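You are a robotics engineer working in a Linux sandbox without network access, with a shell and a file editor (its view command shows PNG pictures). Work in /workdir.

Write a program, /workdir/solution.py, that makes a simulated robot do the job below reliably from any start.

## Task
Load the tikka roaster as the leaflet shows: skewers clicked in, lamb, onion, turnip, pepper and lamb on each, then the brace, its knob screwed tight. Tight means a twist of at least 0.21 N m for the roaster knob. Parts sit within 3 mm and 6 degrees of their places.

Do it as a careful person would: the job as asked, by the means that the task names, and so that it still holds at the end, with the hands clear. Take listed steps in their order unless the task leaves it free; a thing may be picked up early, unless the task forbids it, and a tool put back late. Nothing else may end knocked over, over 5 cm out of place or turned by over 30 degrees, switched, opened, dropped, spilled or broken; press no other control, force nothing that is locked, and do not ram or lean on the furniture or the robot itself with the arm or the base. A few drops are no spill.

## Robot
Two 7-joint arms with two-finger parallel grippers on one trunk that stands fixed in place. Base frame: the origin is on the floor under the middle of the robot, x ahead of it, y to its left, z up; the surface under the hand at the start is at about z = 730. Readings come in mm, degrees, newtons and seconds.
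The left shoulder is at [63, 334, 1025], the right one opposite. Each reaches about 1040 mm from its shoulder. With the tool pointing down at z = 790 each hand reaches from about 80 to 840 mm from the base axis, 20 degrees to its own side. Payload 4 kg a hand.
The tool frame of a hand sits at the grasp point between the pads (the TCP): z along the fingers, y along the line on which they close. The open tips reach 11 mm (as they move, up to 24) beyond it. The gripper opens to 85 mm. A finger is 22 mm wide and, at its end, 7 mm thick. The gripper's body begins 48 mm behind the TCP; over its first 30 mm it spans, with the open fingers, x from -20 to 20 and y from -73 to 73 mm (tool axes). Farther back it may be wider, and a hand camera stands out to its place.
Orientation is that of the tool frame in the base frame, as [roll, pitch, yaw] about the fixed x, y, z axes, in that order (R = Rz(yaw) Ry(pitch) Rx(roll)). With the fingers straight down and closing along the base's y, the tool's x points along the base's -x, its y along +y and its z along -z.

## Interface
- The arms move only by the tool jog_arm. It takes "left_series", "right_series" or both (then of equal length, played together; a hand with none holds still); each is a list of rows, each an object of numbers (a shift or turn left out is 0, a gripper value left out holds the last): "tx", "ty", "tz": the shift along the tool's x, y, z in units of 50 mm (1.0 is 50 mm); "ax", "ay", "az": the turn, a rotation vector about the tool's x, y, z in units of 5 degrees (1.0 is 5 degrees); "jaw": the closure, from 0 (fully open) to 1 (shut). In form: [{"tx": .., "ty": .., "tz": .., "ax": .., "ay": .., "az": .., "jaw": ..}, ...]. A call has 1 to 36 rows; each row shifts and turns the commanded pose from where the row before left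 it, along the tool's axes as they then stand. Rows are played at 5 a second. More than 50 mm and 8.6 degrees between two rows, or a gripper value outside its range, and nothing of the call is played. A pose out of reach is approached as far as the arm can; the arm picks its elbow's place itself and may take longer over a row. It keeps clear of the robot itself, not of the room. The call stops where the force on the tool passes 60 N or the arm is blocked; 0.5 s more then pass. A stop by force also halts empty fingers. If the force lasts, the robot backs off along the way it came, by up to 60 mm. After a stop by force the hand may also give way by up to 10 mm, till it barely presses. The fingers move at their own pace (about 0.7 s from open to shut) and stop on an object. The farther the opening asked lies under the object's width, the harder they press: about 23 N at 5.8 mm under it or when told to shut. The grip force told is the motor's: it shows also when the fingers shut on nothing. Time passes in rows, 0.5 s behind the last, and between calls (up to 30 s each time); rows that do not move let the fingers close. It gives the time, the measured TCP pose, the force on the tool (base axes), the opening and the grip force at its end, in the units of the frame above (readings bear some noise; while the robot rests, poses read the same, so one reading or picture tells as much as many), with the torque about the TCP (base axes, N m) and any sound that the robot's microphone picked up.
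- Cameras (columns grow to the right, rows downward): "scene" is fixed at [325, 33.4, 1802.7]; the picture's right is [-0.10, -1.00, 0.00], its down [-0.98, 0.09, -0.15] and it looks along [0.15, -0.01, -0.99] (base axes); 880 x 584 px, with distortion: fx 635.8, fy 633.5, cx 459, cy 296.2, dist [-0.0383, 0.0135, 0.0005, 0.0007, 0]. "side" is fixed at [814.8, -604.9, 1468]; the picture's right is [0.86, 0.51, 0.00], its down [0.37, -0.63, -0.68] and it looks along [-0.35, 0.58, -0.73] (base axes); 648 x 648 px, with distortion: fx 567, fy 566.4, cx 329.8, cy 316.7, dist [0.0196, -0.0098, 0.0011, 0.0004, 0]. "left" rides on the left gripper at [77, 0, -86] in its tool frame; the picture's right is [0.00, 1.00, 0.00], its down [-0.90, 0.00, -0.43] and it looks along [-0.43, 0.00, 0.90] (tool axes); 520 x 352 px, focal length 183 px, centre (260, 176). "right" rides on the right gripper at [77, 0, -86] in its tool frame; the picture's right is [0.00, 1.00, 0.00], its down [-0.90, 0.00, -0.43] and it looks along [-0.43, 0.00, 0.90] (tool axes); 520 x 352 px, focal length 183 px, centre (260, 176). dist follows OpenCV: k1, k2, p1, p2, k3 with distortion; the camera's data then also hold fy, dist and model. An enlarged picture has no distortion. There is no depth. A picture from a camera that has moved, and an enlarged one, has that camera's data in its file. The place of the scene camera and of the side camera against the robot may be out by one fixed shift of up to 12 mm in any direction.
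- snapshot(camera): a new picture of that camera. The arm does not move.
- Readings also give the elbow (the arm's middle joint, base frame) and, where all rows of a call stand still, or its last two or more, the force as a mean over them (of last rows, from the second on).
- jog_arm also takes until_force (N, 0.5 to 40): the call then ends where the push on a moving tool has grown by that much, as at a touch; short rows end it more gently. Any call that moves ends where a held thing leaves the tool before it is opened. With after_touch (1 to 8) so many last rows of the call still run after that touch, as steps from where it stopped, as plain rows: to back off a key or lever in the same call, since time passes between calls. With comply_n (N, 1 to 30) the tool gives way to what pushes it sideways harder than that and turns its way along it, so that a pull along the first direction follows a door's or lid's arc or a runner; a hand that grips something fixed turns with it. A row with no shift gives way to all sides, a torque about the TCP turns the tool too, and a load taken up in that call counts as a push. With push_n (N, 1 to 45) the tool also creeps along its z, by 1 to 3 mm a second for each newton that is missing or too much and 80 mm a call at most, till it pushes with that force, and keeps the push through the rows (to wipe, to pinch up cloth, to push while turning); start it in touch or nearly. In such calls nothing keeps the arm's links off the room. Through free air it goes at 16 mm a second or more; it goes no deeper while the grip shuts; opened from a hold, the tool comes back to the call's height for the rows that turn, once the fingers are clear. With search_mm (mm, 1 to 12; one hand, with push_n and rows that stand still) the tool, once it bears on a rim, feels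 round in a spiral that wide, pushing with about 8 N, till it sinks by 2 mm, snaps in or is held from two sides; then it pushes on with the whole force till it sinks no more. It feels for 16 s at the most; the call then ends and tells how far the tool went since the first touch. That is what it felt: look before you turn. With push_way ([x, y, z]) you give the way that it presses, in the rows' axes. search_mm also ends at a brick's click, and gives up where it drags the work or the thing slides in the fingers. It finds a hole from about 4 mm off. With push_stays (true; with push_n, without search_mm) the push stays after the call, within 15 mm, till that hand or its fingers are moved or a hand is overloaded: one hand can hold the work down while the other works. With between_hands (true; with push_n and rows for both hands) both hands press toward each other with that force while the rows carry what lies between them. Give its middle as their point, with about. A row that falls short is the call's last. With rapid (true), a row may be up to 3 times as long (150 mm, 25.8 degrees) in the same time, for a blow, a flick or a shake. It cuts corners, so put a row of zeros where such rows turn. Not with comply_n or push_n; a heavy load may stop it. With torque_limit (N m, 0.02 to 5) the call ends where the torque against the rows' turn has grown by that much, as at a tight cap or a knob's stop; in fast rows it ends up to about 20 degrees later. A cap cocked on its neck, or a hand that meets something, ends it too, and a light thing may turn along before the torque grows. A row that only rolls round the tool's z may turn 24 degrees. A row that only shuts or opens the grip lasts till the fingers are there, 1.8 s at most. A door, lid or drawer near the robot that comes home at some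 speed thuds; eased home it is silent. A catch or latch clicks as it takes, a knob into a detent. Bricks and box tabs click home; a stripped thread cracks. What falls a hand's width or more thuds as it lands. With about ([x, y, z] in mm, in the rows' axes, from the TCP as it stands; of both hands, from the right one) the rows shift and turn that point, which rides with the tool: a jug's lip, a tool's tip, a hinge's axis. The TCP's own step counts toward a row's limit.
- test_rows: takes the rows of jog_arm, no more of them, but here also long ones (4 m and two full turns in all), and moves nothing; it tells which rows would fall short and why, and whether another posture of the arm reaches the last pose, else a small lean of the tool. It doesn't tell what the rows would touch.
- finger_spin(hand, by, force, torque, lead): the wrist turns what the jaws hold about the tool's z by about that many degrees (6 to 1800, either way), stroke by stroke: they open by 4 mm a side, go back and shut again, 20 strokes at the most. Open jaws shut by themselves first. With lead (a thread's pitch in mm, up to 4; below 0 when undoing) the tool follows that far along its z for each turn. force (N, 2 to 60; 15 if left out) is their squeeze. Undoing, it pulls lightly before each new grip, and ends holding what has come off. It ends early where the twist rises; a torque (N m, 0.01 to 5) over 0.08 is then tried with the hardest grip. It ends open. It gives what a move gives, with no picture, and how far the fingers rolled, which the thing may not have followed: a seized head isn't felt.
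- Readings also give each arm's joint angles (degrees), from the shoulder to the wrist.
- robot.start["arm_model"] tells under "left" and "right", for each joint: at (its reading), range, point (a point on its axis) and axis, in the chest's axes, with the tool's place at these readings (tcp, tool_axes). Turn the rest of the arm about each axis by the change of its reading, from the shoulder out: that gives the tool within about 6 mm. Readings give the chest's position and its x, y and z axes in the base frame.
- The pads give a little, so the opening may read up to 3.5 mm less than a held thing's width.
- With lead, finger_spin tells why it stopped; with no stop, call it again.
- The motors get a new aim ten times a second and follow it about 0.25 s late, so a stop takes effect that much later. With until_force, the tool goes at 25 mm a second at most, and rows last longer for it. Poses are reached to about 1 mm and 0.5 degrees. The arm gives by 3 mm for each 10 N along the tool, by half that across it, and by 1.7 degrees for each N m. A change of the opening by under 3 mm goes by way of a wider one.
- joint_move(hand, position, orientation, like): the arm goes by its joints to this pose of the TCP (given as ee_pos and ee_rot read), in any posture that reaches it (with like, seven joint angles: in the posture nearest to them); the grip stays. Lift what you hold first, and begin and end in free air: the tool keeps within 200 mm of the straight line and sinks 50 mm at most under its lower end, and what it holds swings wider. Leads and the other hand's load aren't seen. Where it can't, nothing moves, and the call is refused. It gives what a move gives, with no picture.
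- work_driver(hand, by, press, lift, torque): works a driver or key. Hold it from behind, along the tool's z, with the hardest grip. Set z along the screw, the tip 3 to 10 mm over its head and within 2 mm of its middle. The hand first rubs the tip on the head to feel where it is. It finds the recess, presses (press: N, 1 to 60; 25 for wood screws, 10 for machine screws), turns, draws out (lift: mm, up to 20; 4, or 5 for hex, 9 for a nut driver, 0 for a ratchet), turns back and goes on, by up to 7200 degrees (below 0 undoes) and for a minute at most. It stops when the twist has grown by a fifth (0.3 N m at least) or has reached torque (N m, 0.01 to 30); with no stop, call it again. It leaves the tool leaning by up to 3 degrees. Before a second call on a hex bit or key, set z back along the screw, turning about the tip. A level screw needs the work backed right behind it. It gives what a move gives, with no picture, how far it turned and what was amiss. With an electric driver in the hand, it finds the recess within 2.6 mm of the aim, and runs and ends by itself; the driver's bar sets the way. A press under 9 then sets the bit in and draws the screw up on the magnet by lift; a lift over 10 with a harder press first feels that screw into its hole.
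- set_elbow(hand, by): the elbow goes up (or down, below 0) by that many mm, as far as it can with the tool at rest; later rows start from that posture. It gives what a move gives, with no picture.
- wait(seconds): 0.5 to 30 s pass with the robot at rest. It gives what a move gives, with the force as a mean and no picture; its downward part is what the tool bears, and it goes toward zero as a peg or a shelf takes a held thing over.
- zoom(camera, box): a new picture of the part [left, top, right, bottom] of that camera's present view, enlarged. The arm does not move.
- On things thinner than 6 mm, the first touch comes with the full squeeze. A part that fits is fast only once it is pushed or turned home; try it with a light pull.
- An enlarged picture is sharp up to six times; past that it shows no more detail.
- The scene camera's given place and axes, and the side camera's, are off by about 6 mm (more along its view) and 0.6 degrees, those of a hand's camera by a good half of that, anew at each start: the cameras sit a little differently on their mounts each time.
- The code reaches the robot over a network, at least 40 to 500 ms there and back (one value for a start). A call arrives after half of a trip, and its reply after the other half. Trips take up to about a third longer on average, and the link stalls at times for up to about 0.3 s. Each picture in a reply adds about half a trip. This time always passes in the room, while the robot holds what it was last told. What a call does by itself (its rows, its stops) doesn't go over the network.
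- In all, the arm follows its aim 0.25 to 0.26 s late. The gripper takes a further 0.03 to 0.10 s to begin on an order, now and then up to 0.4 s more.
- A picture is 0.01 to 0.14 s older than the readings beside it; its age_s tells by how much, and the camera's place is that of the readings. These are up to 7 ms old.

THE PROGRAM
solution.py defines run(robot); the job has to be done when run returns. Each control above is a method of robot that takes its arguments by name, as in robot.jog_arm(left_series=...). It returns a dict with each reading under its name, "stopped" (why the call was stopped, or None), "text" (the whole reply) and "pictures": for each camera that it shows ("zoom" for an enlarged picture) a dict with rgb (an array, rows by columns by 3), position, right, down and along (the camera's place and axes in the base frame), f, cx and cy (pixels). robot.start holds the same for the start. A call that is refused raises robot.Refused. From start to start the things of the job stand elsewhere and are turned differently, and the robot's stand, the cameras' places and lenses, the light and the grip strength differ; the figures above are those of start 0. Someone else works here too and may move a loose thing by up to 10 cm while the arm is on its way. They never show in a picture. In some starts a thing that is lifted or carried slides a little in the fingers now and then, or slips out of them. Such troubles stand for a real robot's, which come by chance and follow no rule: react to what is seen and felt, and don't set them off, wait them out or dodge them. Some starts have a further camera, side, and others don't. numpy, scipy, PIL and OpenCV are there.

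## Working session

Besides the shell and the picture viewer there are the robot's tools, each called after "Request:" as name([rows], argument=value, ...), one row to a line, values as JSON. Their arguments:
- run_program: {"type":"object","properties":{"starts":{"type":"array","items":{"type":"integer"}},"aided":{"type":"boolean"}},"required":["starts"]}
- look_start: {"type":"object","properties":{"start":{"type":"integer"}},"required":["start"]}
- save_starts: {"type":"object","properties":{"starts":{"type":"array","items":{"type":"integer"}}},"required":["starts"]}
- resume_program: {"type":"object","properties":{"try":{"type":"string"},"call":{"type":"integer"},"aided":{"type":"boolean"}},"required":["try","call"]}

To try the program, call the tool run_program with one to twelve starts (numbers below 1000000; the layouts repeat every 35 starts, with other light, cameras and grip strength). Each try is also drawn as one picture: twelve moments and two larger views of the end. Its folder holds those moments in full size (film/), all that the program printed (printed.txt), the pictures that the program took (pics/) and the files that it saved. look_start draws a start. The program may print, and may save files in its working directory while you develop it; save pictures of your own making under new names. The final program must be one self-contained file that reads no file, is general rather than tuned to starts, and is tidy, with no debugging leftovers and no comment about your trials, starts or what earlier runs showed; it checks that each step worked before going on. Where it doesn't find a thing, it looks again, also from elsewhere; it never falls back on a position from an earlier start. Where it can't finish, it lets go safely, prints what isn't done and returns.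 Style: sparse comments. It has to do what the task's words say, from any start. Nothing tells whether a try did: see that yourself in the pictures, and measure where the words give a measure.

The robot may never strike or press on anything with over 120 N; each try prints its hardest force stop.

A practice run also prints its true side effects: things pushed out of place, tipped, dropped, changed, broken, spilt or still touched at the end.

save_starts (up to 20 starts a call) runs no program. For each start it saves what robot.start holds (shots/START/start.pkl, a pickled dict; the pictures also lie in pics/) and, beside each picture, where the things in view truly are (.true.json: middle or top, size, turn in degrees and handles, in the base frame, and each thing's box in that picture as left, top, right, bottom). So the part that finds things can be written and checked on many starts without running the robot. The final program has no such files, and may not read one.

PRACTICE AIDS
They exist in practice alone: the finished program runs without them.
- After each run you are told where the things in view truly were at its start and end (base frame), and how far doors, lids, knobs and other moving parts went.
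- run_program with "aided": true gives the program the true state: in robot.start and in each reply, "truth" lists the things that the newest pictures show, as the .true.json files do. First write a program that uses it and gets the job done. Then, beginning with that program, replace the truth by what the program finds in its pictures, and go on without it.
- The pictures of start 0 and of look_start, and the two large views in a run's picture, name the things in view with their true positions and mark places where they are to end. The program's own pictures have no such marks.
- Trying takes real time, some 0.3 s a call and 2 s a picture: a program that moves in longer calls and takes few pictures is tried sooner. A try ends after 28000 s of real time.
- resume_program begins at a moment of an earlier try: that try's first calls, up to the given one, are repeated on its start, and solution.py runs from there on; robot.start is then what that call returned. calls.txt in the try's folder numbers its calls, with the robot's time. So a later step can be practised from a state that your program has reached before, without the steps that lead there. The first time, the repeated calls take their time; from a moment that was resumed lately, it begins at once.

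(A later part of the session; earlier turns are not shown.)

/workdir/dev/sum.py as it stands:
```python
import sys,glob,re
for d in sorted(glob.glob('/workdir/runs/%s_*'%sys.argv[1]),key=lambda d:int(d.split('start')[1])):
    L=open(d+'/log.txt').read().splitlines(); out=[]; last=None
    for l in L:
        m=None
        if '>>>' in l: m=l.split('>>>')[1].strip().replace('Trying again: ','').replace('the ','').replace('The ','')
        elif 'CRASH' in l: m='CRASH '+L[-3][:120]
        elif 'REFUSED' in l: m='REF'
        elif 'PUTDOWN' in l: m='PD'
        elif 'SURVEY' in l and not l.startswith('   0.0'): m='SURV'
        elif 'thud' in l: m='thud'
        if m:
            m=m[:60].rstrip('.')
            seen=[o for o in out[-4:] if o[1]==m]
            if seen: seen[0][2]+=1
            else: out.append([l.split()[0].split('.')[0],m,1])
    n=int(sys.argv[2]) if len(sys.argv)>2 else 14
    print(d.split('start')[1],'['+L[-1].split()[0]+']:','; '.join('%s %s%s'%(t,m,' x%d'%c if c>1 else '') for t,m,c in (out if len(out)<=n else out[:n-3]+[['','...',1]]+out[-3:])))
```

Request:
run_program(starts=[0,2,4,5,6,11,12,14,19,22,31,34], aided=true)

```text
start 0: the program ran to its end; ended at 1235 s after 675 calls; force stops 0; side effects: none; picture: runs/019_start0/film.png
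truly, at the start (base frame, mm): roaster base middle [570.0, 80.0, 815.0], turned -90.0 degrees; pierced lamb piece middle [551.0, 186.0, 746.0], turned -168.0 degrees; pierced lamb piece middle [481.0, 407.0, 752.0], turned -137.0 degrees; pierced lamb piece middle [555.0, 320.0, 752.0], turned -94.0 degrees; pierced onion piece middle [425.0, -210.0, 738.0], turned -45.0 degrees; pierced onion piece middle [311.0, -163.0, 738.0], turned -173.0 degrees; pierced onion piece middle [387.0, 199.0, 738.0], turned 138.0 degrees; pierced turnip piece middle [637.0, -295.0, 740.0], turned 175.0 degrees; pierced turnip piece middle [370.0, -48.0, 740.0], turned -120.0 degrees; pierced turnip piece middle [595.0, -52.0, 749.0], turned 170.0 degrees; pierced pepper piece middle [375.0, 70.0, 737.0], turned -163.0 degrees; pierced pepper piece middle [762.0, -281.0, 737.0], turned -62.0 degrees; pierced pepper piece middle [394.0, -135.0, 737.0], turned -63.0 degrees; pierced lamb piece middle [425.0, 317.0, 743.0], turned 166.0 degrees; pierced lamb piece middle [715.0, 120.0, 743.0], turned 99.0 degrees; pierced lamb piece middle [898.0, 296.0, 743.0], turned -24.0 degrees
truly, at the end (base frame, mm): roaster base middle [570.0, 80.0, 815.0], turned -90.0 degrees; pierced lamb piece middle [598.0, 33.0, 777.0], turned 118.0 degrees; pierced lamb piece middle [597.0, 129.0, 855.0], turned 124.0 degrees; pierced lamb piece middle [515.0, 80.0, 855.0], turned -118.0 degrees; pierced onion piece middle [599.0, 31.0, 798.0], turned 44.0 degrees; pierced onion piece middle [514.0, 81.0, 798.0], turned -75.0 degrees; pierced onion piece middle [599.0, 129.0, 798.0], turned 120.0 degrees; pierced turnip piece middle [598.0, 129.0, 816.0], turned 163.0 degrees; pierced turnip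 piece middle [598.0, 32.0, 816.0], turned -168.0 degrees; pierced turnip piece middle [514.0, 81.0, 816.0], turned 163.0 degrees; pierced pepper piece middle [598.0, 31.0, 834.0], turned 164.0 degrees; pierced pepper piece middle [599.0, 129.0, 834.0], turned 43.0 degrees; pierced pepper piece middle [513.0, 80.0, 834.0], turned -120.0 degrees; pierced lamb piece middle [598.0, 129.0, 777.0], turned 140.0 degrees; pierced lamb piece middle [598.0, 31.0, 855.0], turned 79.0 degrees; pierced lamb piece middle [515.0, 81.0, 777.0], turned 11.0 degrees

start 2: the program ran to its end; ended at 1491 s after 694 calls; force stops 0; side effects: none; picture: runs/019_start2/film.png
truly, at the start (base frame, mm): roaster base middle [570.0, 130.0, 815.0], turned -90.0 degrees; pierced lamb piece middle [508.0, 361.0, 752.0], turned 12.0 degrees; pierced lamb piece middle [341.0, 316.0, 743.0], turned -135.0 degrees; pierced lamb piece middle [709.0, 482.0, 743.0], turned 148.0 degrees; pierced onion piece middle [716.0, 99.0, 738.0], turned 45.0 degrees; pierced onion piece middle [620.0, -244.0, 738.0], turned 40.0 degrees; pierced onion piece middle [515.0, -76.0, 747.0], turned 74.0 degrees; pierced turnip piece middle [675.0, -116.0, 747.0], turned 49.0 degrees; pierced turnip piece middle [721.0, 8.0, 740.0], turned -154.0 degrees; pierced turnip piece middle [538.0, -246.0, 740.0], turned 85.0 degrees; pierced pepper piece middle [351.0, 19.0, 737.0], turned 174.0 degrees; pierced pepper piece middle [404.0, 148.0, 737.0], turned -159.0 degrees; pierced pepper piece middle [386.0, -245.0, 737.0], turned 52.0 degrees; pierced lamb piece middle [529.0, 279.0, 752.0], turned 72.0 degrees; pierced lamb piece middle [423.0, 388.0, 743.0], turned 66.0 degrees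; pierced lamb piece middle [602.0, 340.0, 752.0], turned -115.0 degrees
truly, at the end (base frame, mm): roaster base middle [569.0, 128.0, 815.0], turned -92.0 degrees; pierced lamb piece middle [514.0, 130.0, 777.0], turned -59.0 degrees; pierced lamb piece middle [597.0, 175.0, 855.0], turned 134.0 degrees; pierced lamb piece middle [595.0, 78.0, 777.0], turned 134.0 degrees; pierced onion piece middle [597.0, 176.0, 798.0], turned 66.0 degrees; pierced onion piece middle [596.0, 79.0, 798.0], turned 134.0 degrees; pierced onion piece middle [514.0, 129.0, 798.0], turned 119.0 degrees; pierced turnip piece middle [596.0, 79.0, 816.0], turned 134.0 degrees; pierced turnip piece middle [512.0, 129.0, 816.0], turned -151.0 degrees; pierced turnip piece middle [599.0, 175.0, 816.0], turned 134.0 degrees; pierced pepper piece middle [598.0, 176.0, 834.0], turned -150.0 degrees; pierced pepper piece middle [596.0, 79.0, 834.0], turned -136.0 degrees; pierced pepper piece middle [512.0, 129.0, 834.0], turned -164.0 degrees; pierced lamb piece middle [597.0, 176.0, 777.0], turned 21.0 degrees; pierced lamb piece middle [595.0, 79.0, 855.0], turned 62.0 degrees; pierced lamb piece middle [512.0, 129.0, 855.0], turned -150.0 degrees

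start 4: the program ran to its end; ended at 1189 s after 648 calls; force stops 0; side effects: none; picture: runs/019_start4/film.png
truly, at the start (base frame, mm): roaster base middle [566.0, 84.0, 815.0], turned -86.0 degrees; pierced lamb piece middle [354.0, 295.0, 743.0], turned -149.0 degrees; pierced lamb piece middle [725.0, 176.0, 743.0], turned 109.0 degrees; pierced lamb piece middle [851.0, 302.0, 743.0], turned -11.0 degrees; pierced onion piece middle [815.0, -291.0, 738.0], turned -68.0 degrees; pierced onion piece middle [710.0, -41.0, 738.0], turned -116.0 degrees; pierced onion piece middle [402.0, -164.0, 738.0], turned -142.0 degrees; pierced turnip piece middle [486.0, -307.0, 745.0], turned 158.0 degrees; pierced turnip piece middle [706.0, 49.0, 740.0], turned 31.0 degrees; pierced turnip piece middle [395.0, 80.0, 740.0], turned 136.0 degrees; pierced pepper piece middle [369.0, -234.0, 737.0], turned 121.0 degrees; pierced pepper piece middle [504.0, -187.0, 746.0], turned -89.0 degrees; pierced pepper piece middle [505.0, -119.0, 746.0], turned -12.0 degrees; pierced lamb piece middle [327.0, 212.0, 743.0], turned 109.0 degrees; pierced lamb piece middle [487.0, 432.0, 743.0], turned 173.0 degrees; pierced lamb piece middle [728.0, 399.0, 743.0], turned 6.0 degrees
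truly, at the end (base frame, mm): roaster base middle [566.0, 84.0, 815.0], turned -86.0 degrees; pierced lamb piece middle [590.0, 134.0, 855.0], turned 140.0 degrees; pierced lamb piece middle [597.0, 38.0, 855.0], turned 94.0 degrees; pierced lamb piece middle [590.0, 133.0, 777.0], turned -72.0 degrees; pierced onion piece middle [597.0, 38.0, 798.0], turned -26.0 degrees; pierced onion piece middle [510.0, 79.0, 798.0], turned -100.0 degrees; pierced onion piece middle [590.0, 134.0, 798.0], turned 170.0 degrees; pierced turnip piece middle [598.0, 36.0, 816.0], turned 174.0 degrees; pierced turnip piece middle [511.0, 80.0, 816.0], turned 68.0 degrees; pierced turnip piece middle [591.0, 133.0, 816.0], turned 123.0 degrees; pierced pepper piece middle [591.0, 133.0, 834.0], turned 78.0 degrees; pierced pepper piece middle [512.0, 80.0, 834.0], turned 4.0 degrees; pierced pepper piece middle [598.0, 38.0, 834.0], turned -14.0 degrees; pierced lamb piece middle [510.0, 78.0, 855.0], turned 52.0 degrees; pierced lamb piece middle [510.0, 79.0, 777.0], turned 110.0 degrees; pierced lamb piece middle [599.0, 38.0, 777.0], turned 49.0 degrees

start 5: the program ran to its end; ended at 1471 s after 898 calls; force stops 0; side effects: none; picture: runs/019_start5/film.png
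truly, at the start (base frame, mm): roaster base middle [570.0, 80.0, 815.0], turned -90.0 degrees; pierced lamb piece middle [458.0, 420.0, 747.0], turned -24.0 degrees; pierced lamb piece middle [367.0, 301.0, 743.0], turned 89.0 degrees; pierced lamb piece middle [349.0, 96.0, 743.0], turned -120.0 degrees; pierced onion piece middle [538.0, -235.0, 747.0], turned -78.0 degrees; pierced onion piece middle [582.0, -102.0, 747.0], turned -66.0 degrees; pierced onion piece middle [661.0, -235.0, 747.0], turned -160.0 degrees; pierced turnip piece middle [707.0, -45.0, 740.0], turned 92.0 degrees; pierced turnip piece middle [698.0, 91.0, 740.0], turned -86.0 degrees; pierced turnip piece middle [691.0, -143.0, 745.0], turned -81.0 degrees; pierced pepper piece middle [404.0, -108.0, 737.0], turned -91.0 degrees; pierced pepper piece middle [759.0, -282.0, 737.0], turned 140.0 degrees; pierced pepper piece middle [497.0, -87.0, 746.0], turned -11.0 degrees; pierced lamb piece middle [580.0, 236.0, 752.0], turned -156.0 degrees; pierced lamb piece middle [379.0, -20.0, 743.0], turned -27.0 degrees; pierced lamb piece middle [432.0, 295.0, 743.0], turned 8.0 degrees
truly, at the end (base frame, mm): roaster base middle [570.0, 80.0, 815.0], turned -90.0 degrees; pierced lamb piece middle [515.0, 80.0, 777.0], turned -165.0 degrees; pierced lamb piece middle [597.0, 129.0, 777.0], turned 34.0 degrees; pierced lamb piece middle [598.0, 129.0, 855.0], turned -138.0 degrees; pierced onion piece middle [515.0, 81.0, 798.0], turned 1.0 degrees; pierced onion piece middle [598.0, 129.0, 798.0], turned 32.0 degrees; pierced onion piece middle [598.0, 32.0, 798.0], turned -120.0 degrees; pierced turnip piece middle [598.0, 130.0, 816.0], turned 77.0 degrees; pierced turnip piece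 middle [515.0, 80.0, 816.0], turned -91.0 degrees; pierced turnip piece middle [599.0, 32.0, 816.0], turned -72.0 degrees; pierced pepper piece middle [598.0, 32.0, 834.0], turned -110.0 degrees; pierced pepper piece middle [514.0, 81.0, 834.0], turned -162.0 degrees; pierced pepper piece middle [598.0, 129.0, 834.0], turned 32.0 degrees; pierced lamb piece middle [514.0, 81.0, 855.0], turned -65.0 degrees; pierced lamb piece middle [598.0, 32.0, 855.0], turned -20.0 degrees; pierced lamb piece middle [597.0, 32.0, 777.0], turned -47.0 degrees

start 6: the program ran to its end; ended at 783 s after 435 calls; force stops 0; side effects: tikka turnip20 is still touched; picture: runs/019_start6/film.png
truly, at the start (base frame, mm): roaster base middle [563.0, 77.0, 815.0], turned -88.0 degrees; pierced lamb piece middle [404.0, 297.0, 743.0], turned -122.0 degrees; pierced lamb piece middle [647.0, 331.0, 743.0], turned 120.0 degrees; pierced lamb piece middle [503.0, 257.0, 752.0], turned -53.0 degrees; pierced onion piece middle [410.0, 5.0, 738.0], turned -14.0 degrees; pierced onion piece middle [334.0, -50.0, 738.0], turned 24.0 degrees; pierced onion piece middle [807.0, -265.0, 738.0], turned 46.0 degrees; pierced turnip piece middle [581.0, -235.0, 749.0], turned -162.0 degrees; pierced turnip piece middle [566.0, -151.0, 749.0], turned 117.0 degrees; pierced turnip piece middle [639.0, 269.0, 745.0], turned -59.0 degrees; pierced pepper piece middle [502.0, -213.0, 746.0], turned 174.0 degrees; pierced pepper piece middle [368.0, -185.0, 737.0], turned -59.0 degrees; pierced pepper piece middle [405.0, 180.0, 737.0], turned 46.0 degrees; pierced lamb piece middle [496.0, 426.0, 752.0], turned -176.0 degrees; pierced lamb piece middle [566.0, 270.0,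 752.0], turned -166.0 degrees; pierced lamb piece middle [658.0, 420.0, 743.0], turned -131.0 degrees
truly, at the end (base frame, mm): roaster base middle [562.0, 77.0, 815.0], turned -88.0 degrees; pierced lamb piece middle [404.0, 297.0, 743.0], turned -122.0 degrees; pierced lamb piece middle [589.0, 127.0, 777.0], turned 18.0 degrees; pierced lamb piece middle [503.0, 257.0, 752.0], turned -53.0 degrees; pierced onion piece middle [507.0, 74.0, 798.0], turned -27.0 degrees; pierced onion piece middle [589.0, 126.0, 798.0], turned -12.0 degrees; pierced onion piece middle [591.0, 29.0, 798.0], turned 78.0 degrees; pierced turnip piece middle [578.0, -235.0, 958.0], turned -163.0 degrees; pierced turnip piece middle [566.0, -151.0, 749.0], turned 117.0 degrees; pierced turnip piece middle [592.0, 29.0, 816.0], turned -148.0 degrees; pierced pepper piece middle [502.0, -213.0, 746.0], turned 174.0 degrees; pierced pepper piece middle [368.0, -185.0, 737.0], turned -59.0 degrees; pierced pepper piece middle [405.0, 180.0, 737.0], turned 46.0 degrees; pierced lamb piece middle [506.0, 75.0, 777.0], turned 107.0 degrees; pierced lamb piece middle [566.0, 270.0, 752.0], turned -166.0 degrees; pierced lamb piece middle [593.0, 30.0, 777.0], turned -131.0 degrees

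start 11: the program ran to its end; ended at 1390 s after 873 calls; force stops 0; side effects: none; picture: runs/019_start11/film.png
truly, at the start (base frame, mm): roaster base middle [617.0, 89.0, 815.0], turned 177.0 degrees; pierced lamb piece middle [478.0, 456.0, 743.0], turned 87.0 degrees; pierced lamb piece middle [364.0, 331.0, 743.0], turned -35.0 degrees; pierced lamb piece middle [356.0, 202.0, 743.0], turned 156.0 degrees; pierced onion piece middle [566.0, -295.0, 738.0], turned 21.0 degrees; pierced onion piece middle [388.0, 50.0, 738.0], turned -144.0 degrees; pierced onion piece middle [608.0, -187.0, 747.0], turned 95.0 degrees; pierced turnip piece middle [650.0, -252.0, 749.0], turned -155.0 degrees; pierced turnip piece middle [471.0, -296.0, 740.0], turned -81.0 degrees; pierced turnip piece middle [597.0, -108.0, 749.0], turned 179.0 degrees; pierced pepper piece middle [402.0, -161.0, 737.0], turned -70.0 degrees; pierced pepper piece middle [497.0, -155.0, 746.0], turned -88.0 degrees; pierced pepper piece middle [358.0, -39.0, 737.0], turned -5.0 degrees; pierced lamb piece middle [471.0, -51.0, 752.0], turned 101.0 degrees; pierced lamb piece middle [486.0, 370.0, 752.0], turned 75.0 degrees; pierced lamb piece middle [538.0, 362.0, 752.0], turned -174.0 degrees
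truly, at the end (base frame, mm): roaster base middle [617.0, 89.0, 815.0], turned 177.0 degrees; pierced lamb piece middle [568.0, 64.0, 777.0], turned 11.0 degrees; pierced lamb piece middle [620.0, 145.0, 777.0], turned 119.0 degrees; pierced lamb piece middle [621.0, 144.0, 855.0], turned -180.0 degrees; pierced onion piece middle [567.0, 63.0, 798.0], turned 56.0 degrees; pierced onion piece middle [664.0, 58.0, 798.0], turned -58.0 degrees; pierced onion piece middle [621.0, 145.0, 798.0], turned 102.0 degrees; pierced turnip piece middle [567.0, 63.0, 816.0], turned -94.0 degrees; pierced turnip piece middle [665.0, 58.0, 816.0], turned -3.0 degrees; pierced turnip piece middle [620.0, 145.0, 816.0], turned -123.0 degrees; pierced pepper piece middle [567.0, 63.0, 834.0], turned -94.0 degrees; pierced pepper piece middle [665.0, 59.0, 834.0], turned -104.0 degrees; pierced pepper piece middle [620.0, 145.0, 834.0], turned -22.0 degrees; pierced lamb piece middle [567.0, 62.0, 855.0], turned 163.0 degrees; pierced lamb piece middle [664.0, 58.0, 777.0], turned -73.0 degrees; pierced lamb piece middle [664.0, 58.0, 855.0], turned 131.0 degrees

start 12: the program ran to its end; ended at 1900 s after 811 calls; force stops 0; side effects: none; picture: runs/019_start12/film.png
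truly, at the start (base frame, mm): roaster base middle [585.0, 92.0, 815.0], turned -94.0 degrees; pierced lamb piece middle [438.0, 250.0, 747.0], turned -108.0 degrees; pierced lamb piece middle [541.0, 432.0, 743.0], turned -42.0 degrees; pierced lamb piece middle [698.0, 452.0, 743.0], turned 118.0 degrees; pierced onion piece middle [536.0, -305.0, 738.0], turned 179.0 degrees; pierced onion piece middle [782.0, -257.0, 738.0], turned -148.0 degrees; pierced onion piece middle [727.0, 65.0, 738.0], turned 138.0 degrees; pierced turnip piece middle [552.0, -120.0, 749.0], turned -16.0 degrees; pierced turnip piece middle [403.0, -288.0, 740.0], turned -122.0 degrees; pierced turnip piece middle [492.0, -236.0, 749.0], turned 104.0 degrees; pierced pepper piece middle [387.0, -195.0, 737.0], turned -169.0 degrees; pierced pepper piece middle [362.0, 41.0, 737.0], turned -2.0 degrees; pierced pepper piece middle [442.0, 28.0, 737.0], turned -135.0 degrees; pierced lamb piece middle [411.0, 144.0, 743.0], turned -21.0 degrees; pierced lamb piece middle [348.0, 355.0, 743.0], turned 114.0 degrees; pierced lamb piece middle [649.0, 393.0, 743.0], turned -89.0 degrees
truly, at the end (base frame, mm): roaster base middle [584.0, 92.0, 815.0], turned -94.0 degrees; pierced lamb piece middle [438.0, 250.0, 747.0], turned -108.0 degrees; pierced lamb piece middle [541.0, 432.0, 743.0], turned -42.0 degrees; pierced lamb piece middle [698.0, 452.0, 743.0], turned 118.0 degrees; pierced onion piece middle [536.0, -305.0, 738.0], turned 179.0 degrees; pierced onion piece middle [782.0, -257.0, 738.0], turned -148.0 degrees; pierced onion piece middle [727.0, 65.0, 738.0], turned 138.0 degrees; pierced turnip piece middle [552.0, -120.0, 749.0], turned -16.0 degrees; pierced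 turnip piece middle [403.0, -288.0, 740.0], turned -122.0 degrees; pierced turnip piece middle [492.0, -236.0, 749.0], turned 104.0 degrees; pierced pepper piece middle [387.0, -195.0, 737.0], turned -169.0 degrees; pierced pepper piece middle [362.0, 41.0, 737.0], turned -2.0 degrees; pierced pepper piece middle [442.0, 28.0, 737.0], turned -135.0 degrees; pierced lamb piece middle [411.0, 144.0, 743.0], turned -21.0 degrees; pierced lamb piece middle [348.0, 355.0, 743.0], turned 114.0 degrees; pierced lamb piece middle [649.0, 393.0, 743.0], turned -89.0 degrees

start 14: the program ran to its end; ended at 1404 s after 1005 calls; force stops 0; side effects: none; picture: runs/019_start14/film.png
truly, at the start (base frame, mm): roaster base middle [587.0, 87.0, 815.0], turned -90.0 degrees; pierced lamb piece middle [363.0, 104.0, 743.0], turned 151.0 degrees; pierced lamb piece middle [494.0, 270.0, 752.0], turned 11.0 degrees; pierced lamb piece middle [608.0, 425.0, 747.0], turned 114.0 degrees; pierced onion piece middle [368.0, -17.0, 738.0], turned -24.0 degrees; pierced onion piece middle [408.0, -202.0, 738.0], turned 149.0 degrees; pierced onion piece middle [428.0, 59.0, 738.0], turned -155.0 degrees; pierced turnip piece middle [375.0, -116.0, 740.0], turned -18.0 degrees; pierced turnip piece middle [423.0, 126.0, 740.0], turned -41.0 degrees; pierced turnip piece middle [636.0, -271.0, 745.0], turned 11.0 degrees; pierced pepper piece middle [497.0, -223.0, 746.0], turned 176.0 degrees; pierced pepper piece middle [706.0, -51.0, 737.0], turned 21.0 degrees; pierced pepper piece middle [497.0, -87.0, 746.0], turned -11.0 degrees; pierced lamb piece middle [699.0, 216.0, 743.0], turned 94.0 degrees; pierced lamb piece middle [373.0, 288.0, 743.0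], turned -20.0 degrees; pierced lamb piece middle [633.0, 367.0, 743.0], turned 177.0 degrees
truly, at the end (base frame, mm): roaster base middle [587.0, 87.0, 815.0], turned -90.0 degrees; pierced lamb piece middle [532.0, 42.0, 754.0], turned 126.0 degrees; pierced lamb piece middle [615.0, 38.0, 777.0], turned 16.0 degrees; pierced lamb piece middle [532.0, 86.0, 777.0], turned 30.0 degrees; pierced onion piece middle [532.0, 87.0, 798.0], turned 15.0 degrees; pierced onion piece middle [615.0, 136.0, 798.0], turned 163.0 degrees; pierced onion piece middle [614.0, 39.0, 798.0], turned -148.0 degrees; pierced turnip piece middle [616.0, 38.0, 816.0], turned -13.0 degrees; pierced turnip piece middle [614.0, 135.0, 816.0], turned -61.0 degrees; pierced turnip piece middle [532.0, 87.0, 816.0], turned 105.0 degrees; pierced pepper piece middle [530.0, 87.0, 834.0], turned -95.0 degrees; pierced pepper piece middle [615.0, 38.0, 834.0], turned 13.0 degrees; pierced pepper piece middle [616.0, 135.0, 834.0], turned 31.0 degrees; pierced lamb piece middle [615.0, 136.0, 777.0], turned 118.0 degrees; pierced lamb piece middle [575.0, 48.0, 748.0], turned -24.0 degrees; pierced lamb piece middle [634.0, 59.0, 753.0], turned 81.0 degrees

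start 19: the program ran to its end; ended at 1465 s after 806 calls; force stops 0; side effects: none; picture: runs/019_start19/film.png
truly, at the start (base frame, mm): roaster base middle [553.0, 72.0, 815.0], turned -180.0 degrees; pierced lamb piece middle [314.0, 174.0, 743.0], turned -103.0 degrees; pierced lamb piece middle [658.0, 325.0, 743.0], turned -91.0 degrees; pierced lamb piece middle [635.0, 441.0, 743.0], turned -47.0 degrees; pierced onion piece middle [528.0, -236.0, 747.0], turned 88.0 degrees; pierced onion piece middle [709.0, -285.0, 738.0], turned 2.0 degrees; pierced onion piece middle [360.0, 112.0, 738.0], turned 162.0 degrees; pierced turnip piece middle [613.0, -269.0, 746.0], turned -28.0 degrees; pierced turnip piece middle [848.0, -264.0, 740.0], turned 42.0 degrees; pierced turnip piece middle [718.0, 164.0, 740.0], turned -66.0 degrees; pierced pepper piece middle [401.0, -147.0, 737.0], turned 172.0 degrees; pierced pepper piece middle [374.0, -252.0, 737.0], turned 31.0 degrees; pierced pepper piece middle [548.0, -303.0, 737.0], turned 134.0 degrees; pierced lamb piece middle [547.0, 438.0, 743.0], turned 160.0 degrees; pierced lamb piece middle [771.0, 432.0, 743.0], turned 45.0 degrees; pierced lamb piece middle [623.0, 223.0, 752.0], turned -23.0 degrees
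truly, at the end (base frame, mm): roaster base middle [553.0, 72.0, 815.0], turned -180.0 degrees; pierced lamb piece middle [553.0, 127.0, 855.0], turned -32.0 degrees; pierced lamb piece middle [601.0, 44.0, 855.0], turned -162.0 degrees; pierced lamb piece middle [601.0, 44.0, 777.0], turned -157.0 degrees; pierced onion piece middle [504.0, 42.0, 798.0], turned 90.0 degrees; pierced onion piece middle [601.0, 43.0, 798.0], turned 15.0 degrees; pierced onion piece middle [552.0, 128.0, 798.0], turned 103.0 degrees; pierced turnip piece middle [553.0, 128.0, 816.0], turned 161.0 degrees; pierced turnip piece middle [601.0, 43.0, 816.0], turned 90.0 degrees; pierced turnip piece middle [504.0, 43.0, 816.0], turned -75.0 degrees; pierced pepper piece middle [503.0, 43.0, 834.0], turned 89.0 degrees; pierced pepper piece middle [552.0, 129.0, 834.0], turned -4.0 degrees; pierced pepper piece middle [601.0, 44.0, 834.0], turned 179.0 degrees; pierced lamb piece middle [553.0, 128.0, 777.0], turned 14.0 degrees; pierced lamb piece middle [504.0, 44.0, 777.0], turned 16.0 degrees; pierced lamb piece middle [504.0, 44.0, 855.0], turned -29.0 degrees

start 22: the program ran to its end; ended at 443 s after 260 calls; force stops 0; side effects: tikka lamb40 is still touched; picture: runs/019_start22/film.png
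truly, at the start (base frame, mm): roaster base middle [570.0, 80.0, 815.0], turned -90.0 degrees; pierced lamb piece middle [401.0, 285.0, 743.0], turned -111.0 degrees; pierced lamb piece middle [371.0, 78.0, 743.0], turned -46.0 degrees; pierced lamb piece middle [812.0, 249.0, 743.0], turned -89.0 degrees; pierced onion piece middle [686.0, -281.0, 738.0], turned 134.0 degrees; pierced onion piece middle [535.0, -237.0, 747.0], turned -93.0 degrees; pierced onion piece middle [463.0, -46.0, 745.0], turned 165.0 degrees; pierced turnip piece middle [559.0, -296.0, 740.0], turned -77.0 degrees; pierced turnip piece middle [461.0, -302.0, 740.0], turned 2.0 degrees; pierced turnip piece middle [276.0, -200.0, 740.0], turned -131.0 degrees; pierced pepper piece middle [738.0, 47.0, 737.0], turned 24.0 degrees; pierced pepper piece middle [382.0, -123.0, 737.0], turned -36.0 degrees; pierced pepper piece middle [356.0, 13.0, 737.0], turned -20.0 degrees; pierced lamb piece middle [621.0, 196.0, 748.0], turned -45.0 degrees; pierced lamb piece middle [441.0, 429.0, 743.0], turned -94.0 degrees; pierced lamb piece middle [645.0, 325.0, 747.0], turned 63.0 degrees
truly, at the end (base frame, mm): roaster base middle [570.0, 80.0, 815.0], turned -90.0 degrees; pierced lamb piece middle [401.0, 285.0, 743.0], turned -111.0 degrees; pierced lamb piece middle [371.0, 78.0, 743.0], turned -46.0 degrees; pierced lamb piece middle [812.0, 249.0, 743.0], turned -89.0 degrees; pierced onion piece middle [686.0, -281.0, 738.0], turned 134.0 degrees; pierced onion piece middle [535.0, -237.0, 747.0], turned -93.0 degrees; pierced onion piece middle [463.0, -46.0, 745.0], turned 165.0 degrees; pierced turnip piece middle [559.0, -296.0, 740.0], turned -77.0 degrees; pierced turnip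 piece middle [461.0, -302.0, 740.0], turned 2.0 degrees; pierced turnip piece middle [276.0, -200.0, 740.0], turned -131.0 degrees; pierced pepper piece middle [738.0, 47.0, 737.0], turned 24.0 degrees; pierced pepper piece middle [382.0, -123.0, 737.0], turned -36.0 degrees; pierced pepper piece middle [356.0, 13.0, 737.0], turned -20.0 degrees; pierced lamb piece middle [335.0, 182.0, 1025.0], turned -163.0 degrees; pierced lamb piece middle [514.0, 81.0, 777.0], turned -165.0 degrees; pierced lamb piece middle [597.0, 32.0, 777.0], turned 27.0 degrees

start 31: the program ran to its end; ended at 1229 s after 647 calls; force stops 0; side effects: none; picture: runs/019_start31/film.png
truly, at the start (base frame, mm): roaster base middle [571.0, 198.0, 815.0], turned -90.0 degrees; pierced lamb piece middle [794.0, 400.0, 743.0], turned 176.0 degrees; pierced lamb piece middle [302.0, 345.0, 743.0], turned 172.0 degrees; pierced lamb piece middle [380.0, 266.0, 743.0], turned 103.0 degrees; pierced onion piece middle [373.0, -170.0, 738.0], turned -64.0 degrees; pierced onion piece middle [523.0, 9.0, 747.0], turned 20.0 degrees; pierced onion piece middle [559.0, -199.0, 738.0], turned 99.0 degrees; pierced turnip piece middle [409.0, 131.0, 740.0], turned 133.0 degrees; pierced turnip piece middle [646.0, -77.0, 749.0], turned 139.0 degrees; pierced turnip piece middle [731.0, 145.0, 740.0], turned 95.0 degrees; pierced pepper piece middle [497.0, -123.0, 746.0], turned 176.0 degrees; pierced pepper piece middle [306.0, -37.0, 737.0], turned -166.0 degrees; pierced pepper piece middle [723.0, 72.0, 737.0], turned -35.0 degrees; pierced lamb piece middle [402.0, 328.0, 743.0], turned -110.0 degrees; pierced lamb piece middle [799.0, 482.0, 743.0], turned 176.0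 degrees; pierced lamb piece middle [664.0, 522.0, 743.0], turned -86.0 degrees
truly, at the end (base frame, mm): roaster base middle [542.0, 208.0, 815.0], turned -91.0 degrees; pierced lamb piece middle [569.0, 159.0, 855.0], turned 102.0 degrees; pierced lamb piece middle [570.0, 159.0, 777.0], turned 59.0 degrees; pierced lamb piece middle [486.0, 209.0, 855.0], turned 136.0 degrees; pierced onion piece middle [486.0, 208.0, 798.0], turned 45.0 degrees; pierced onion piece middle [570.0, 158.0, 798.0], turned 43.0 degrees; pierced onion piece middle [571.0, 256.0, 798.0], turned 106.0 degrees; pierced turnip piece middle [569.0, 158.0, 816.0], turned 172.0 degrees; pierced turnip piece middle [486.0, 209.0, 816.0], turned -134.0 degrees; pierced turnip piece middle [572.0, 255.0, 816.0], turned 135.0 degrees; pierced pepper piece middle [572.0, 256.0, 834.0], turned -165.0 degrees; pierced pepper piece middle [486.0, 208.0, 834.0], turned -78.0 degrees; pierced pepper piece middle [570.0, 158.0, 834.0], turned -78.0 degrees; pierced lamb piece middle [571.0, 256.0, 855.0], turned -90.0 degrees; pierced lamb piece middle [571.0, 255.0, 777.0], turned 121.0 degrees; pierced lamb piece middle [486.0, 209.0, 777.0], turned -134.0 degrees

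start 34: the program ran to its end; ended at 1510 s after 807 calls; force stops 0; side effects: none; picture: runs/019_start34/film.png
truly, at the start (base frame, mm): roaster base middle [570.0, 130.0, 815.0], turned -90.0 degrees; pierced lamb piece middle [557.0, 501.0, 743.0], turned 55.0 degrees; pierced lamb piece middle [657.0, 258.0, 746.0], turned -118.0 degrees; pierced lamb piece middle [606.0, 366.0, 752.0], turned -24.0 degrees; pierced onion piece middle [552.0, -241.0, 738.0], turned 35.0 degrees; pierced onion piece middle [544.0, -5.0, 747.0], turned 6.0 degrees; pierced onion piece middle [377.0, -136.0, 738.0], turned 154.0 degrees; pierced turnip piece middle [818.0, -220.0, 740.0], turned 151.0 degrees; pierced turnip piece middle [719.0, 166.0, 740.0], turned -167.0 degrees; pierced turnip piece middle [742.0, 72.0, 740.0], turned -177.0 degrees; pierced pepper piece middle [431.0, -251.0, 737.0], turned -155.0 degrees; pierced pepper piece middle [394.0, 40.0, 737.0], turned -118.0 degrees; pierced pepper piece middle [402.0, 164.0, 737.0], turned 51.0 degrees; pierced lamb piece middle [430.0, 284.0, 743.0], turned 160.0 degrees; pierced lamb piece middle [655.0, 504.0, 743.0], turned 37.0 degrees; pierced lamb piece middle [428.0, 400.0, 743.0], turned 77.0 degrees
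truly, at the end (base frame, mm): roaster base middle [542.0, 120.0, 815.0], turned -89.0 degrees; pierced lamb piece middle [486.0, 120.0, 855.0], turned 27.0 degrees; pierced lamb piece middle [571.0, 72.0, 777.0], turned 122.0 degrees; pierced lamb piece middle [570.0, 72.0, 855.0], turned -11.0 degrees; pierced onion piece middle [570.0, 169.0, 798.0], turned 76.0 degrees; pierced onion piece middle [571.0, 71.0, 798.0], turned 2.0 degrees; pierced onion piece middle [486.0, 117.0, 798.0], turned 76.0 degrees; pierced turnip piece middle [571.0, 71.0, 816.0], turned -178.0 degrees; pierced turnip piece middle [570.0, 169.0, 816.0], turned -148.0 degrees; pierced turnip piece middle [485.0, 118.0, 816.0], turned -150.0 degrees; pierced pepper piece middle [571.0, 72.0, 834.0], turned -43.0 degrees; pierced pepper piece middle [485.0, 118.0, 834.0], turned -79.0 degrees; pierced pepper piece middle [568.0, 168.0, 834.0], turned 45.0 degrees; pierced lamb piece middle [568.0, 169.0, 855.0], turned 139.0 degrees; pierced lamb piece middle [570.0, 168.0, 777.0], turned 66.0 degrees; pierced lamb piece middle [486.0, 120.0, 777.0], turned -58.0 degrees
```

```bash
cd /workdir; python dev/sum.py 019; for f in p s; do grep -o "cost [0-9inf.]*" /tmp/mc_$f.txt | awk '{print $2}' | sort -g | tr '\n' ' '; echo; done
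```

```text
0 [1235.2]: 980 PD; 1235 roaster is loaded and its knob is tight
2 [1490.5]: 170 skewer didn't go in; looking again; 1219 PD; 1490 roaster is loaded and its knob is tight
4 [1188.5]: 1188 roaster is loaded and its knob is tight
5 [1471.2]: 929 SURV x8; 965 lamb isn't where it was seen x2; 1165 brace didn't go in; looking again; 1167 brace left fingers; 1452 Stopped: no brace was found; 1471 Not done: brace, knob
6 [738.0]: 738 REF x60; 738 turnip couldn't be fitted from this grip; 738 PD x11; 738 right arm found no way x10; 738 Stopped: next turnip couldn't be fitted; 738 REF x9; 738 While standing back: right arm found no way x3; 738 PD; 738 Not done: turnip, turnip, pepper, pepper, pepper, lamb, lamb
11 [1389.5]: 302 thud; 457 SURV x11; 958 brace left fingers; 986 there is no safe grip on brace x10; 1369 Stopped: next brace couldn't be fitted; 1389 Not done: brace, knob
12 [1900.2]: 159 skewer didn't go in; looking again x7; 243 skewer couldn't be fitted from this grip; 243 PD; 263 skewer isn't where it was seen x6; 392 a finger met something beside skewer x2; 395 SURV x17; 692 there is no safe grip on skewer; 1900 CRASH TimeoutError
14 [1404.4]: 336 thud x3; 776 lamb didn't go in; looking again x3; 873 lamb doesn't show in its place x2; 898 SURV x13; 918 there is no safe grip on lamb x8; 964 thud; 1301 lamb isn't where it was seen; 1392 Stopped: next lamb couldn't be fitted; 1404 Not done: lamb, lamb, brace, knob
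19 [1464.4]: 462 lamb couldn't be fitted from this grip; 465 PD x2; 709 a finger met something beside turnip; 1464 roaster is loaded and its knob is tight
22 [442.4]: 365 PD x9; 377 left hand didn't get where it was sent x11; 431 Stopped: next lamb couldn't be fitted; 434 While standing back: left hand didn't get where it was sent x3; 442 Not done: lamb, onion, onion, onion, turnip, turnip, turnip,
31 [1229.1]: 1229 roaster is loaded and its knob is tight
34 [1509.5]: 466 lamb couldn't be fitted from this grip; 466 PD; 628 onion left fingers; 1260 brace didn't go in; looking again; 1509 roaster is loaded and its knob is tight
4.0 5.0 6.2 8.8 8.9 9.1 9.1 9.4 9.8 10.2 10.5 10.6 11.1 11.8 12.4 12.5 12.6 13.8 13.8 14.7 15.0 16.2 16.7 16.9 17.5 18.3 20.2 21.1 21.5 inf inf inf inf inf inf inf inf inf inf inf inf inf inf inf inf inf inf inf inf inf inf inf inf inf inf inf inf inf inf inf 
1.6 1.8 2.1 2.1 2.2 2.2 2.2 2.3 2.4 2.5 2.6 2.7 2.7 2.8 2.8 2.9 2.9 2.9 2.9 3.1 3.2 3.2 3.4 3.5 3.5 3.9 4.0 4.2 4.4 4.6 4.6 4.9 5.2 5.8 6.1 6.6 7.4 8.9 14.4 16.1 
```

```bash
cd /workdir; ls; wc -l src/*; cat build.sh; cat src/a_core.py
```

```text
__pycache__
build.sh
dev
pics
runs
shots
solution.py
src
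start0
v
  117 src/a_core.py
  275 src/b_shot.py
   78 src/c_things.py
  418 src/d_parts.py
  215 src/e_scene.py
  152 src/f_arm.py
  222 src/g_plan.py
  415 src/h_job.py
  134 src/x_dev.py
 2026 total
#!/bin/bash
# build.sh [dev [extra python]]
cd /workdir; cat src/[a-w]_*.py > solution.py
if [ "$1" = dev ]; then cat src/x_dev.py >> solution.py; echo "$2" >> solution.py; fi
python -m py_compile solution.py && wc -l solution.py
from itertools import product

import cv2
import numpy as np
from scipy.optimize import least_squares
from scipy.spatial import cKDTree
from scipy.spatial.transform import Rotation

UP = np.array([0.0, 0.0, 1.0])
TABLE, BOARD = 730.0, 739.0
norm, inverse = np.linalg.norm, np.linalg.inv


class Setback(Exception):
    """A step went wrong and may be tried again."""


def unit(v):
    return v / (norm(v, axis=-1, keepdims=True) + 1e-12)


def spin(axis, degrees):
    """Rotation matrices about a coordinate axis (0, 1 or 2)."""
    a = np.radians(degrees)
    i, j = (axis + 1) % 3, (axis + 2) % 3
    R = np.zeros(np.shape(a) + (3, 3))
    R[..., axis, axis] = 1
    R[..., i, i] = R[..., j, j] = np.cos(a)
    R[..., j, i] = np.sin(a)
    R[..., i, j] = -np.sin(a)
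    return R


def rotation(vector):
    return Rotation.from_rotvec(vector, degrees=True).as_matrix()


def frame(p=(0, 0, 0), R=np.eye(3)):
    T = np.zeros(np.broadcast_shapes(np.shape(p)[:-1], np.shape(R)[:-2]) + (4, 4))
    T[..., :3, :3], T[..., :3, 3], T[..., 3, 3] = R, p, 1
    return T


def shifted(T, shift):
    return frame(T[..., :3, 3] + shift, T[..., :3, :3])


def apply(T, P):
    return P @ np.swapaxes(T[..., :3, :3], -1, -2) + T[..., None, :3, 3]


def rigid(model, points):
    """The poses that carry the model's points closest to each set of points."""
    middle = points.mean(-2)
    u, _, v = np.linalg.svd(np.swapaxes(points - middle[..., None, :], -1, -2) @ (model - model.mean(0)))
    u[..., 2] *= np.linalg.det(u @ v)[..., None]
    return frame(middle, u @ v) @ frame(-model.mean(0))


def down(heading, tilt):
    """Tool pointing down, camera toward heading, then tilted so that it points that way."""
    return spin(2, heading) @ spin(0, 180) @ spin(1, tilt)


def bearing(v):
    return np.degrees(np.arctan2(v[..., 1], v[..., 0]))


def lean(T):
    return np.degrees(np.arccos(np.clip(T[..., 2, 2], -1, 1)))


def zyz(R):
    return bearing(R[..., 2]), lean(R), 180 - bearing(R[..., 2, :])


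def over(value, limit):
    return np.maximum(value - limit, 0)


class Kinematics:
    UPPER, FORE, HAND = 420.8, 314.4, 309.5
    SWIVELS = np.arange(-60, 61, 10.0)

    def __init__(self, side, chest):
        self.side = side
        self.shoulder = np.array(chest) + [60, 330 * side, 0]
        self.signs = np.array([-side, 1, side, 1, side, 1, side])

    def forward(self, q):
        a = np.moveaxis(q * self.signs, -1, 0)
        upper = spin(2, a[0]) @ spin(1, a[1]) @ spin(2, a[2])
        fore = upper @ spin(1, a[3])
        R = fore @ spin(2, a[4]) @ spin(1, a[5]) @ spin(2, a[6] + 180)
        elbow = self.shoulder + self.UPPER * upper[..., 2]
        wrist = elbow + self.FORE * fore[..., 2]
        return elbow, wrist, frame(wrist + self.HAND * R[..., 2], R)

    def postures(self, T):
        """Joint angles for each elbow swivel and both wrist folds: (..., postures, 7)."""
        w = T[..., None, :3, 3] - self.HAND * T[..., None, :3, 2] - self.shoulder
        d, a, b = norm(w, axis=-1), self.UPPER, self.FORE
        bend = np.degrees(np.arccos(np.clip((d * d - a * a - b * b) / (2 * a * b), -1, 1)))
        lift = np.degrees(np.arccos(np.clip((d * d + a * a - b * b) / (2 * a * d), -1, 1)))
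        aim = spin(2, bearing(w)) @ spin(1, np.degrees(np.arccos(w[..., 2] / d)))
        upper = aim @ spin(2, self.SWIVELS) @ spin(1, -lift)
        wrist = np.swapaxes(upper @ spin(1, bend), -1, -2) @ T[..., None, :3, :3] @ spin(2, 180)
        q = np.stack(np.broadcast_arrays(*zyz(upper), bend, *zyz(wrist)), -1)
        folded = q * [1, 1, 1, 1, 1, -1, 1] + [0, 0, 0, 0, 180, 0, 180]
        return (np.concatenate([q, folded], -2) * self.signs + 180) % 360 - 180

    def strain(self, q):
        """About 0 for an easy posture, over 1 near a joint limit or a singularity."""
        a = np.abs(np.moveaxis(q, -1, 0))
        terms = [over(a[4], 135) / 28, over(a[6], 140) / 24, over(55, a[3]) / 30, over(a[3], 128) / 8,
                 over(20, a[3]) / 4, over(32, a[5]) / 18, over(a[5], 95) / 15, over(22, a[1]) / 14, a[2] / 200]
        return sum(t * t for t in terms)
```

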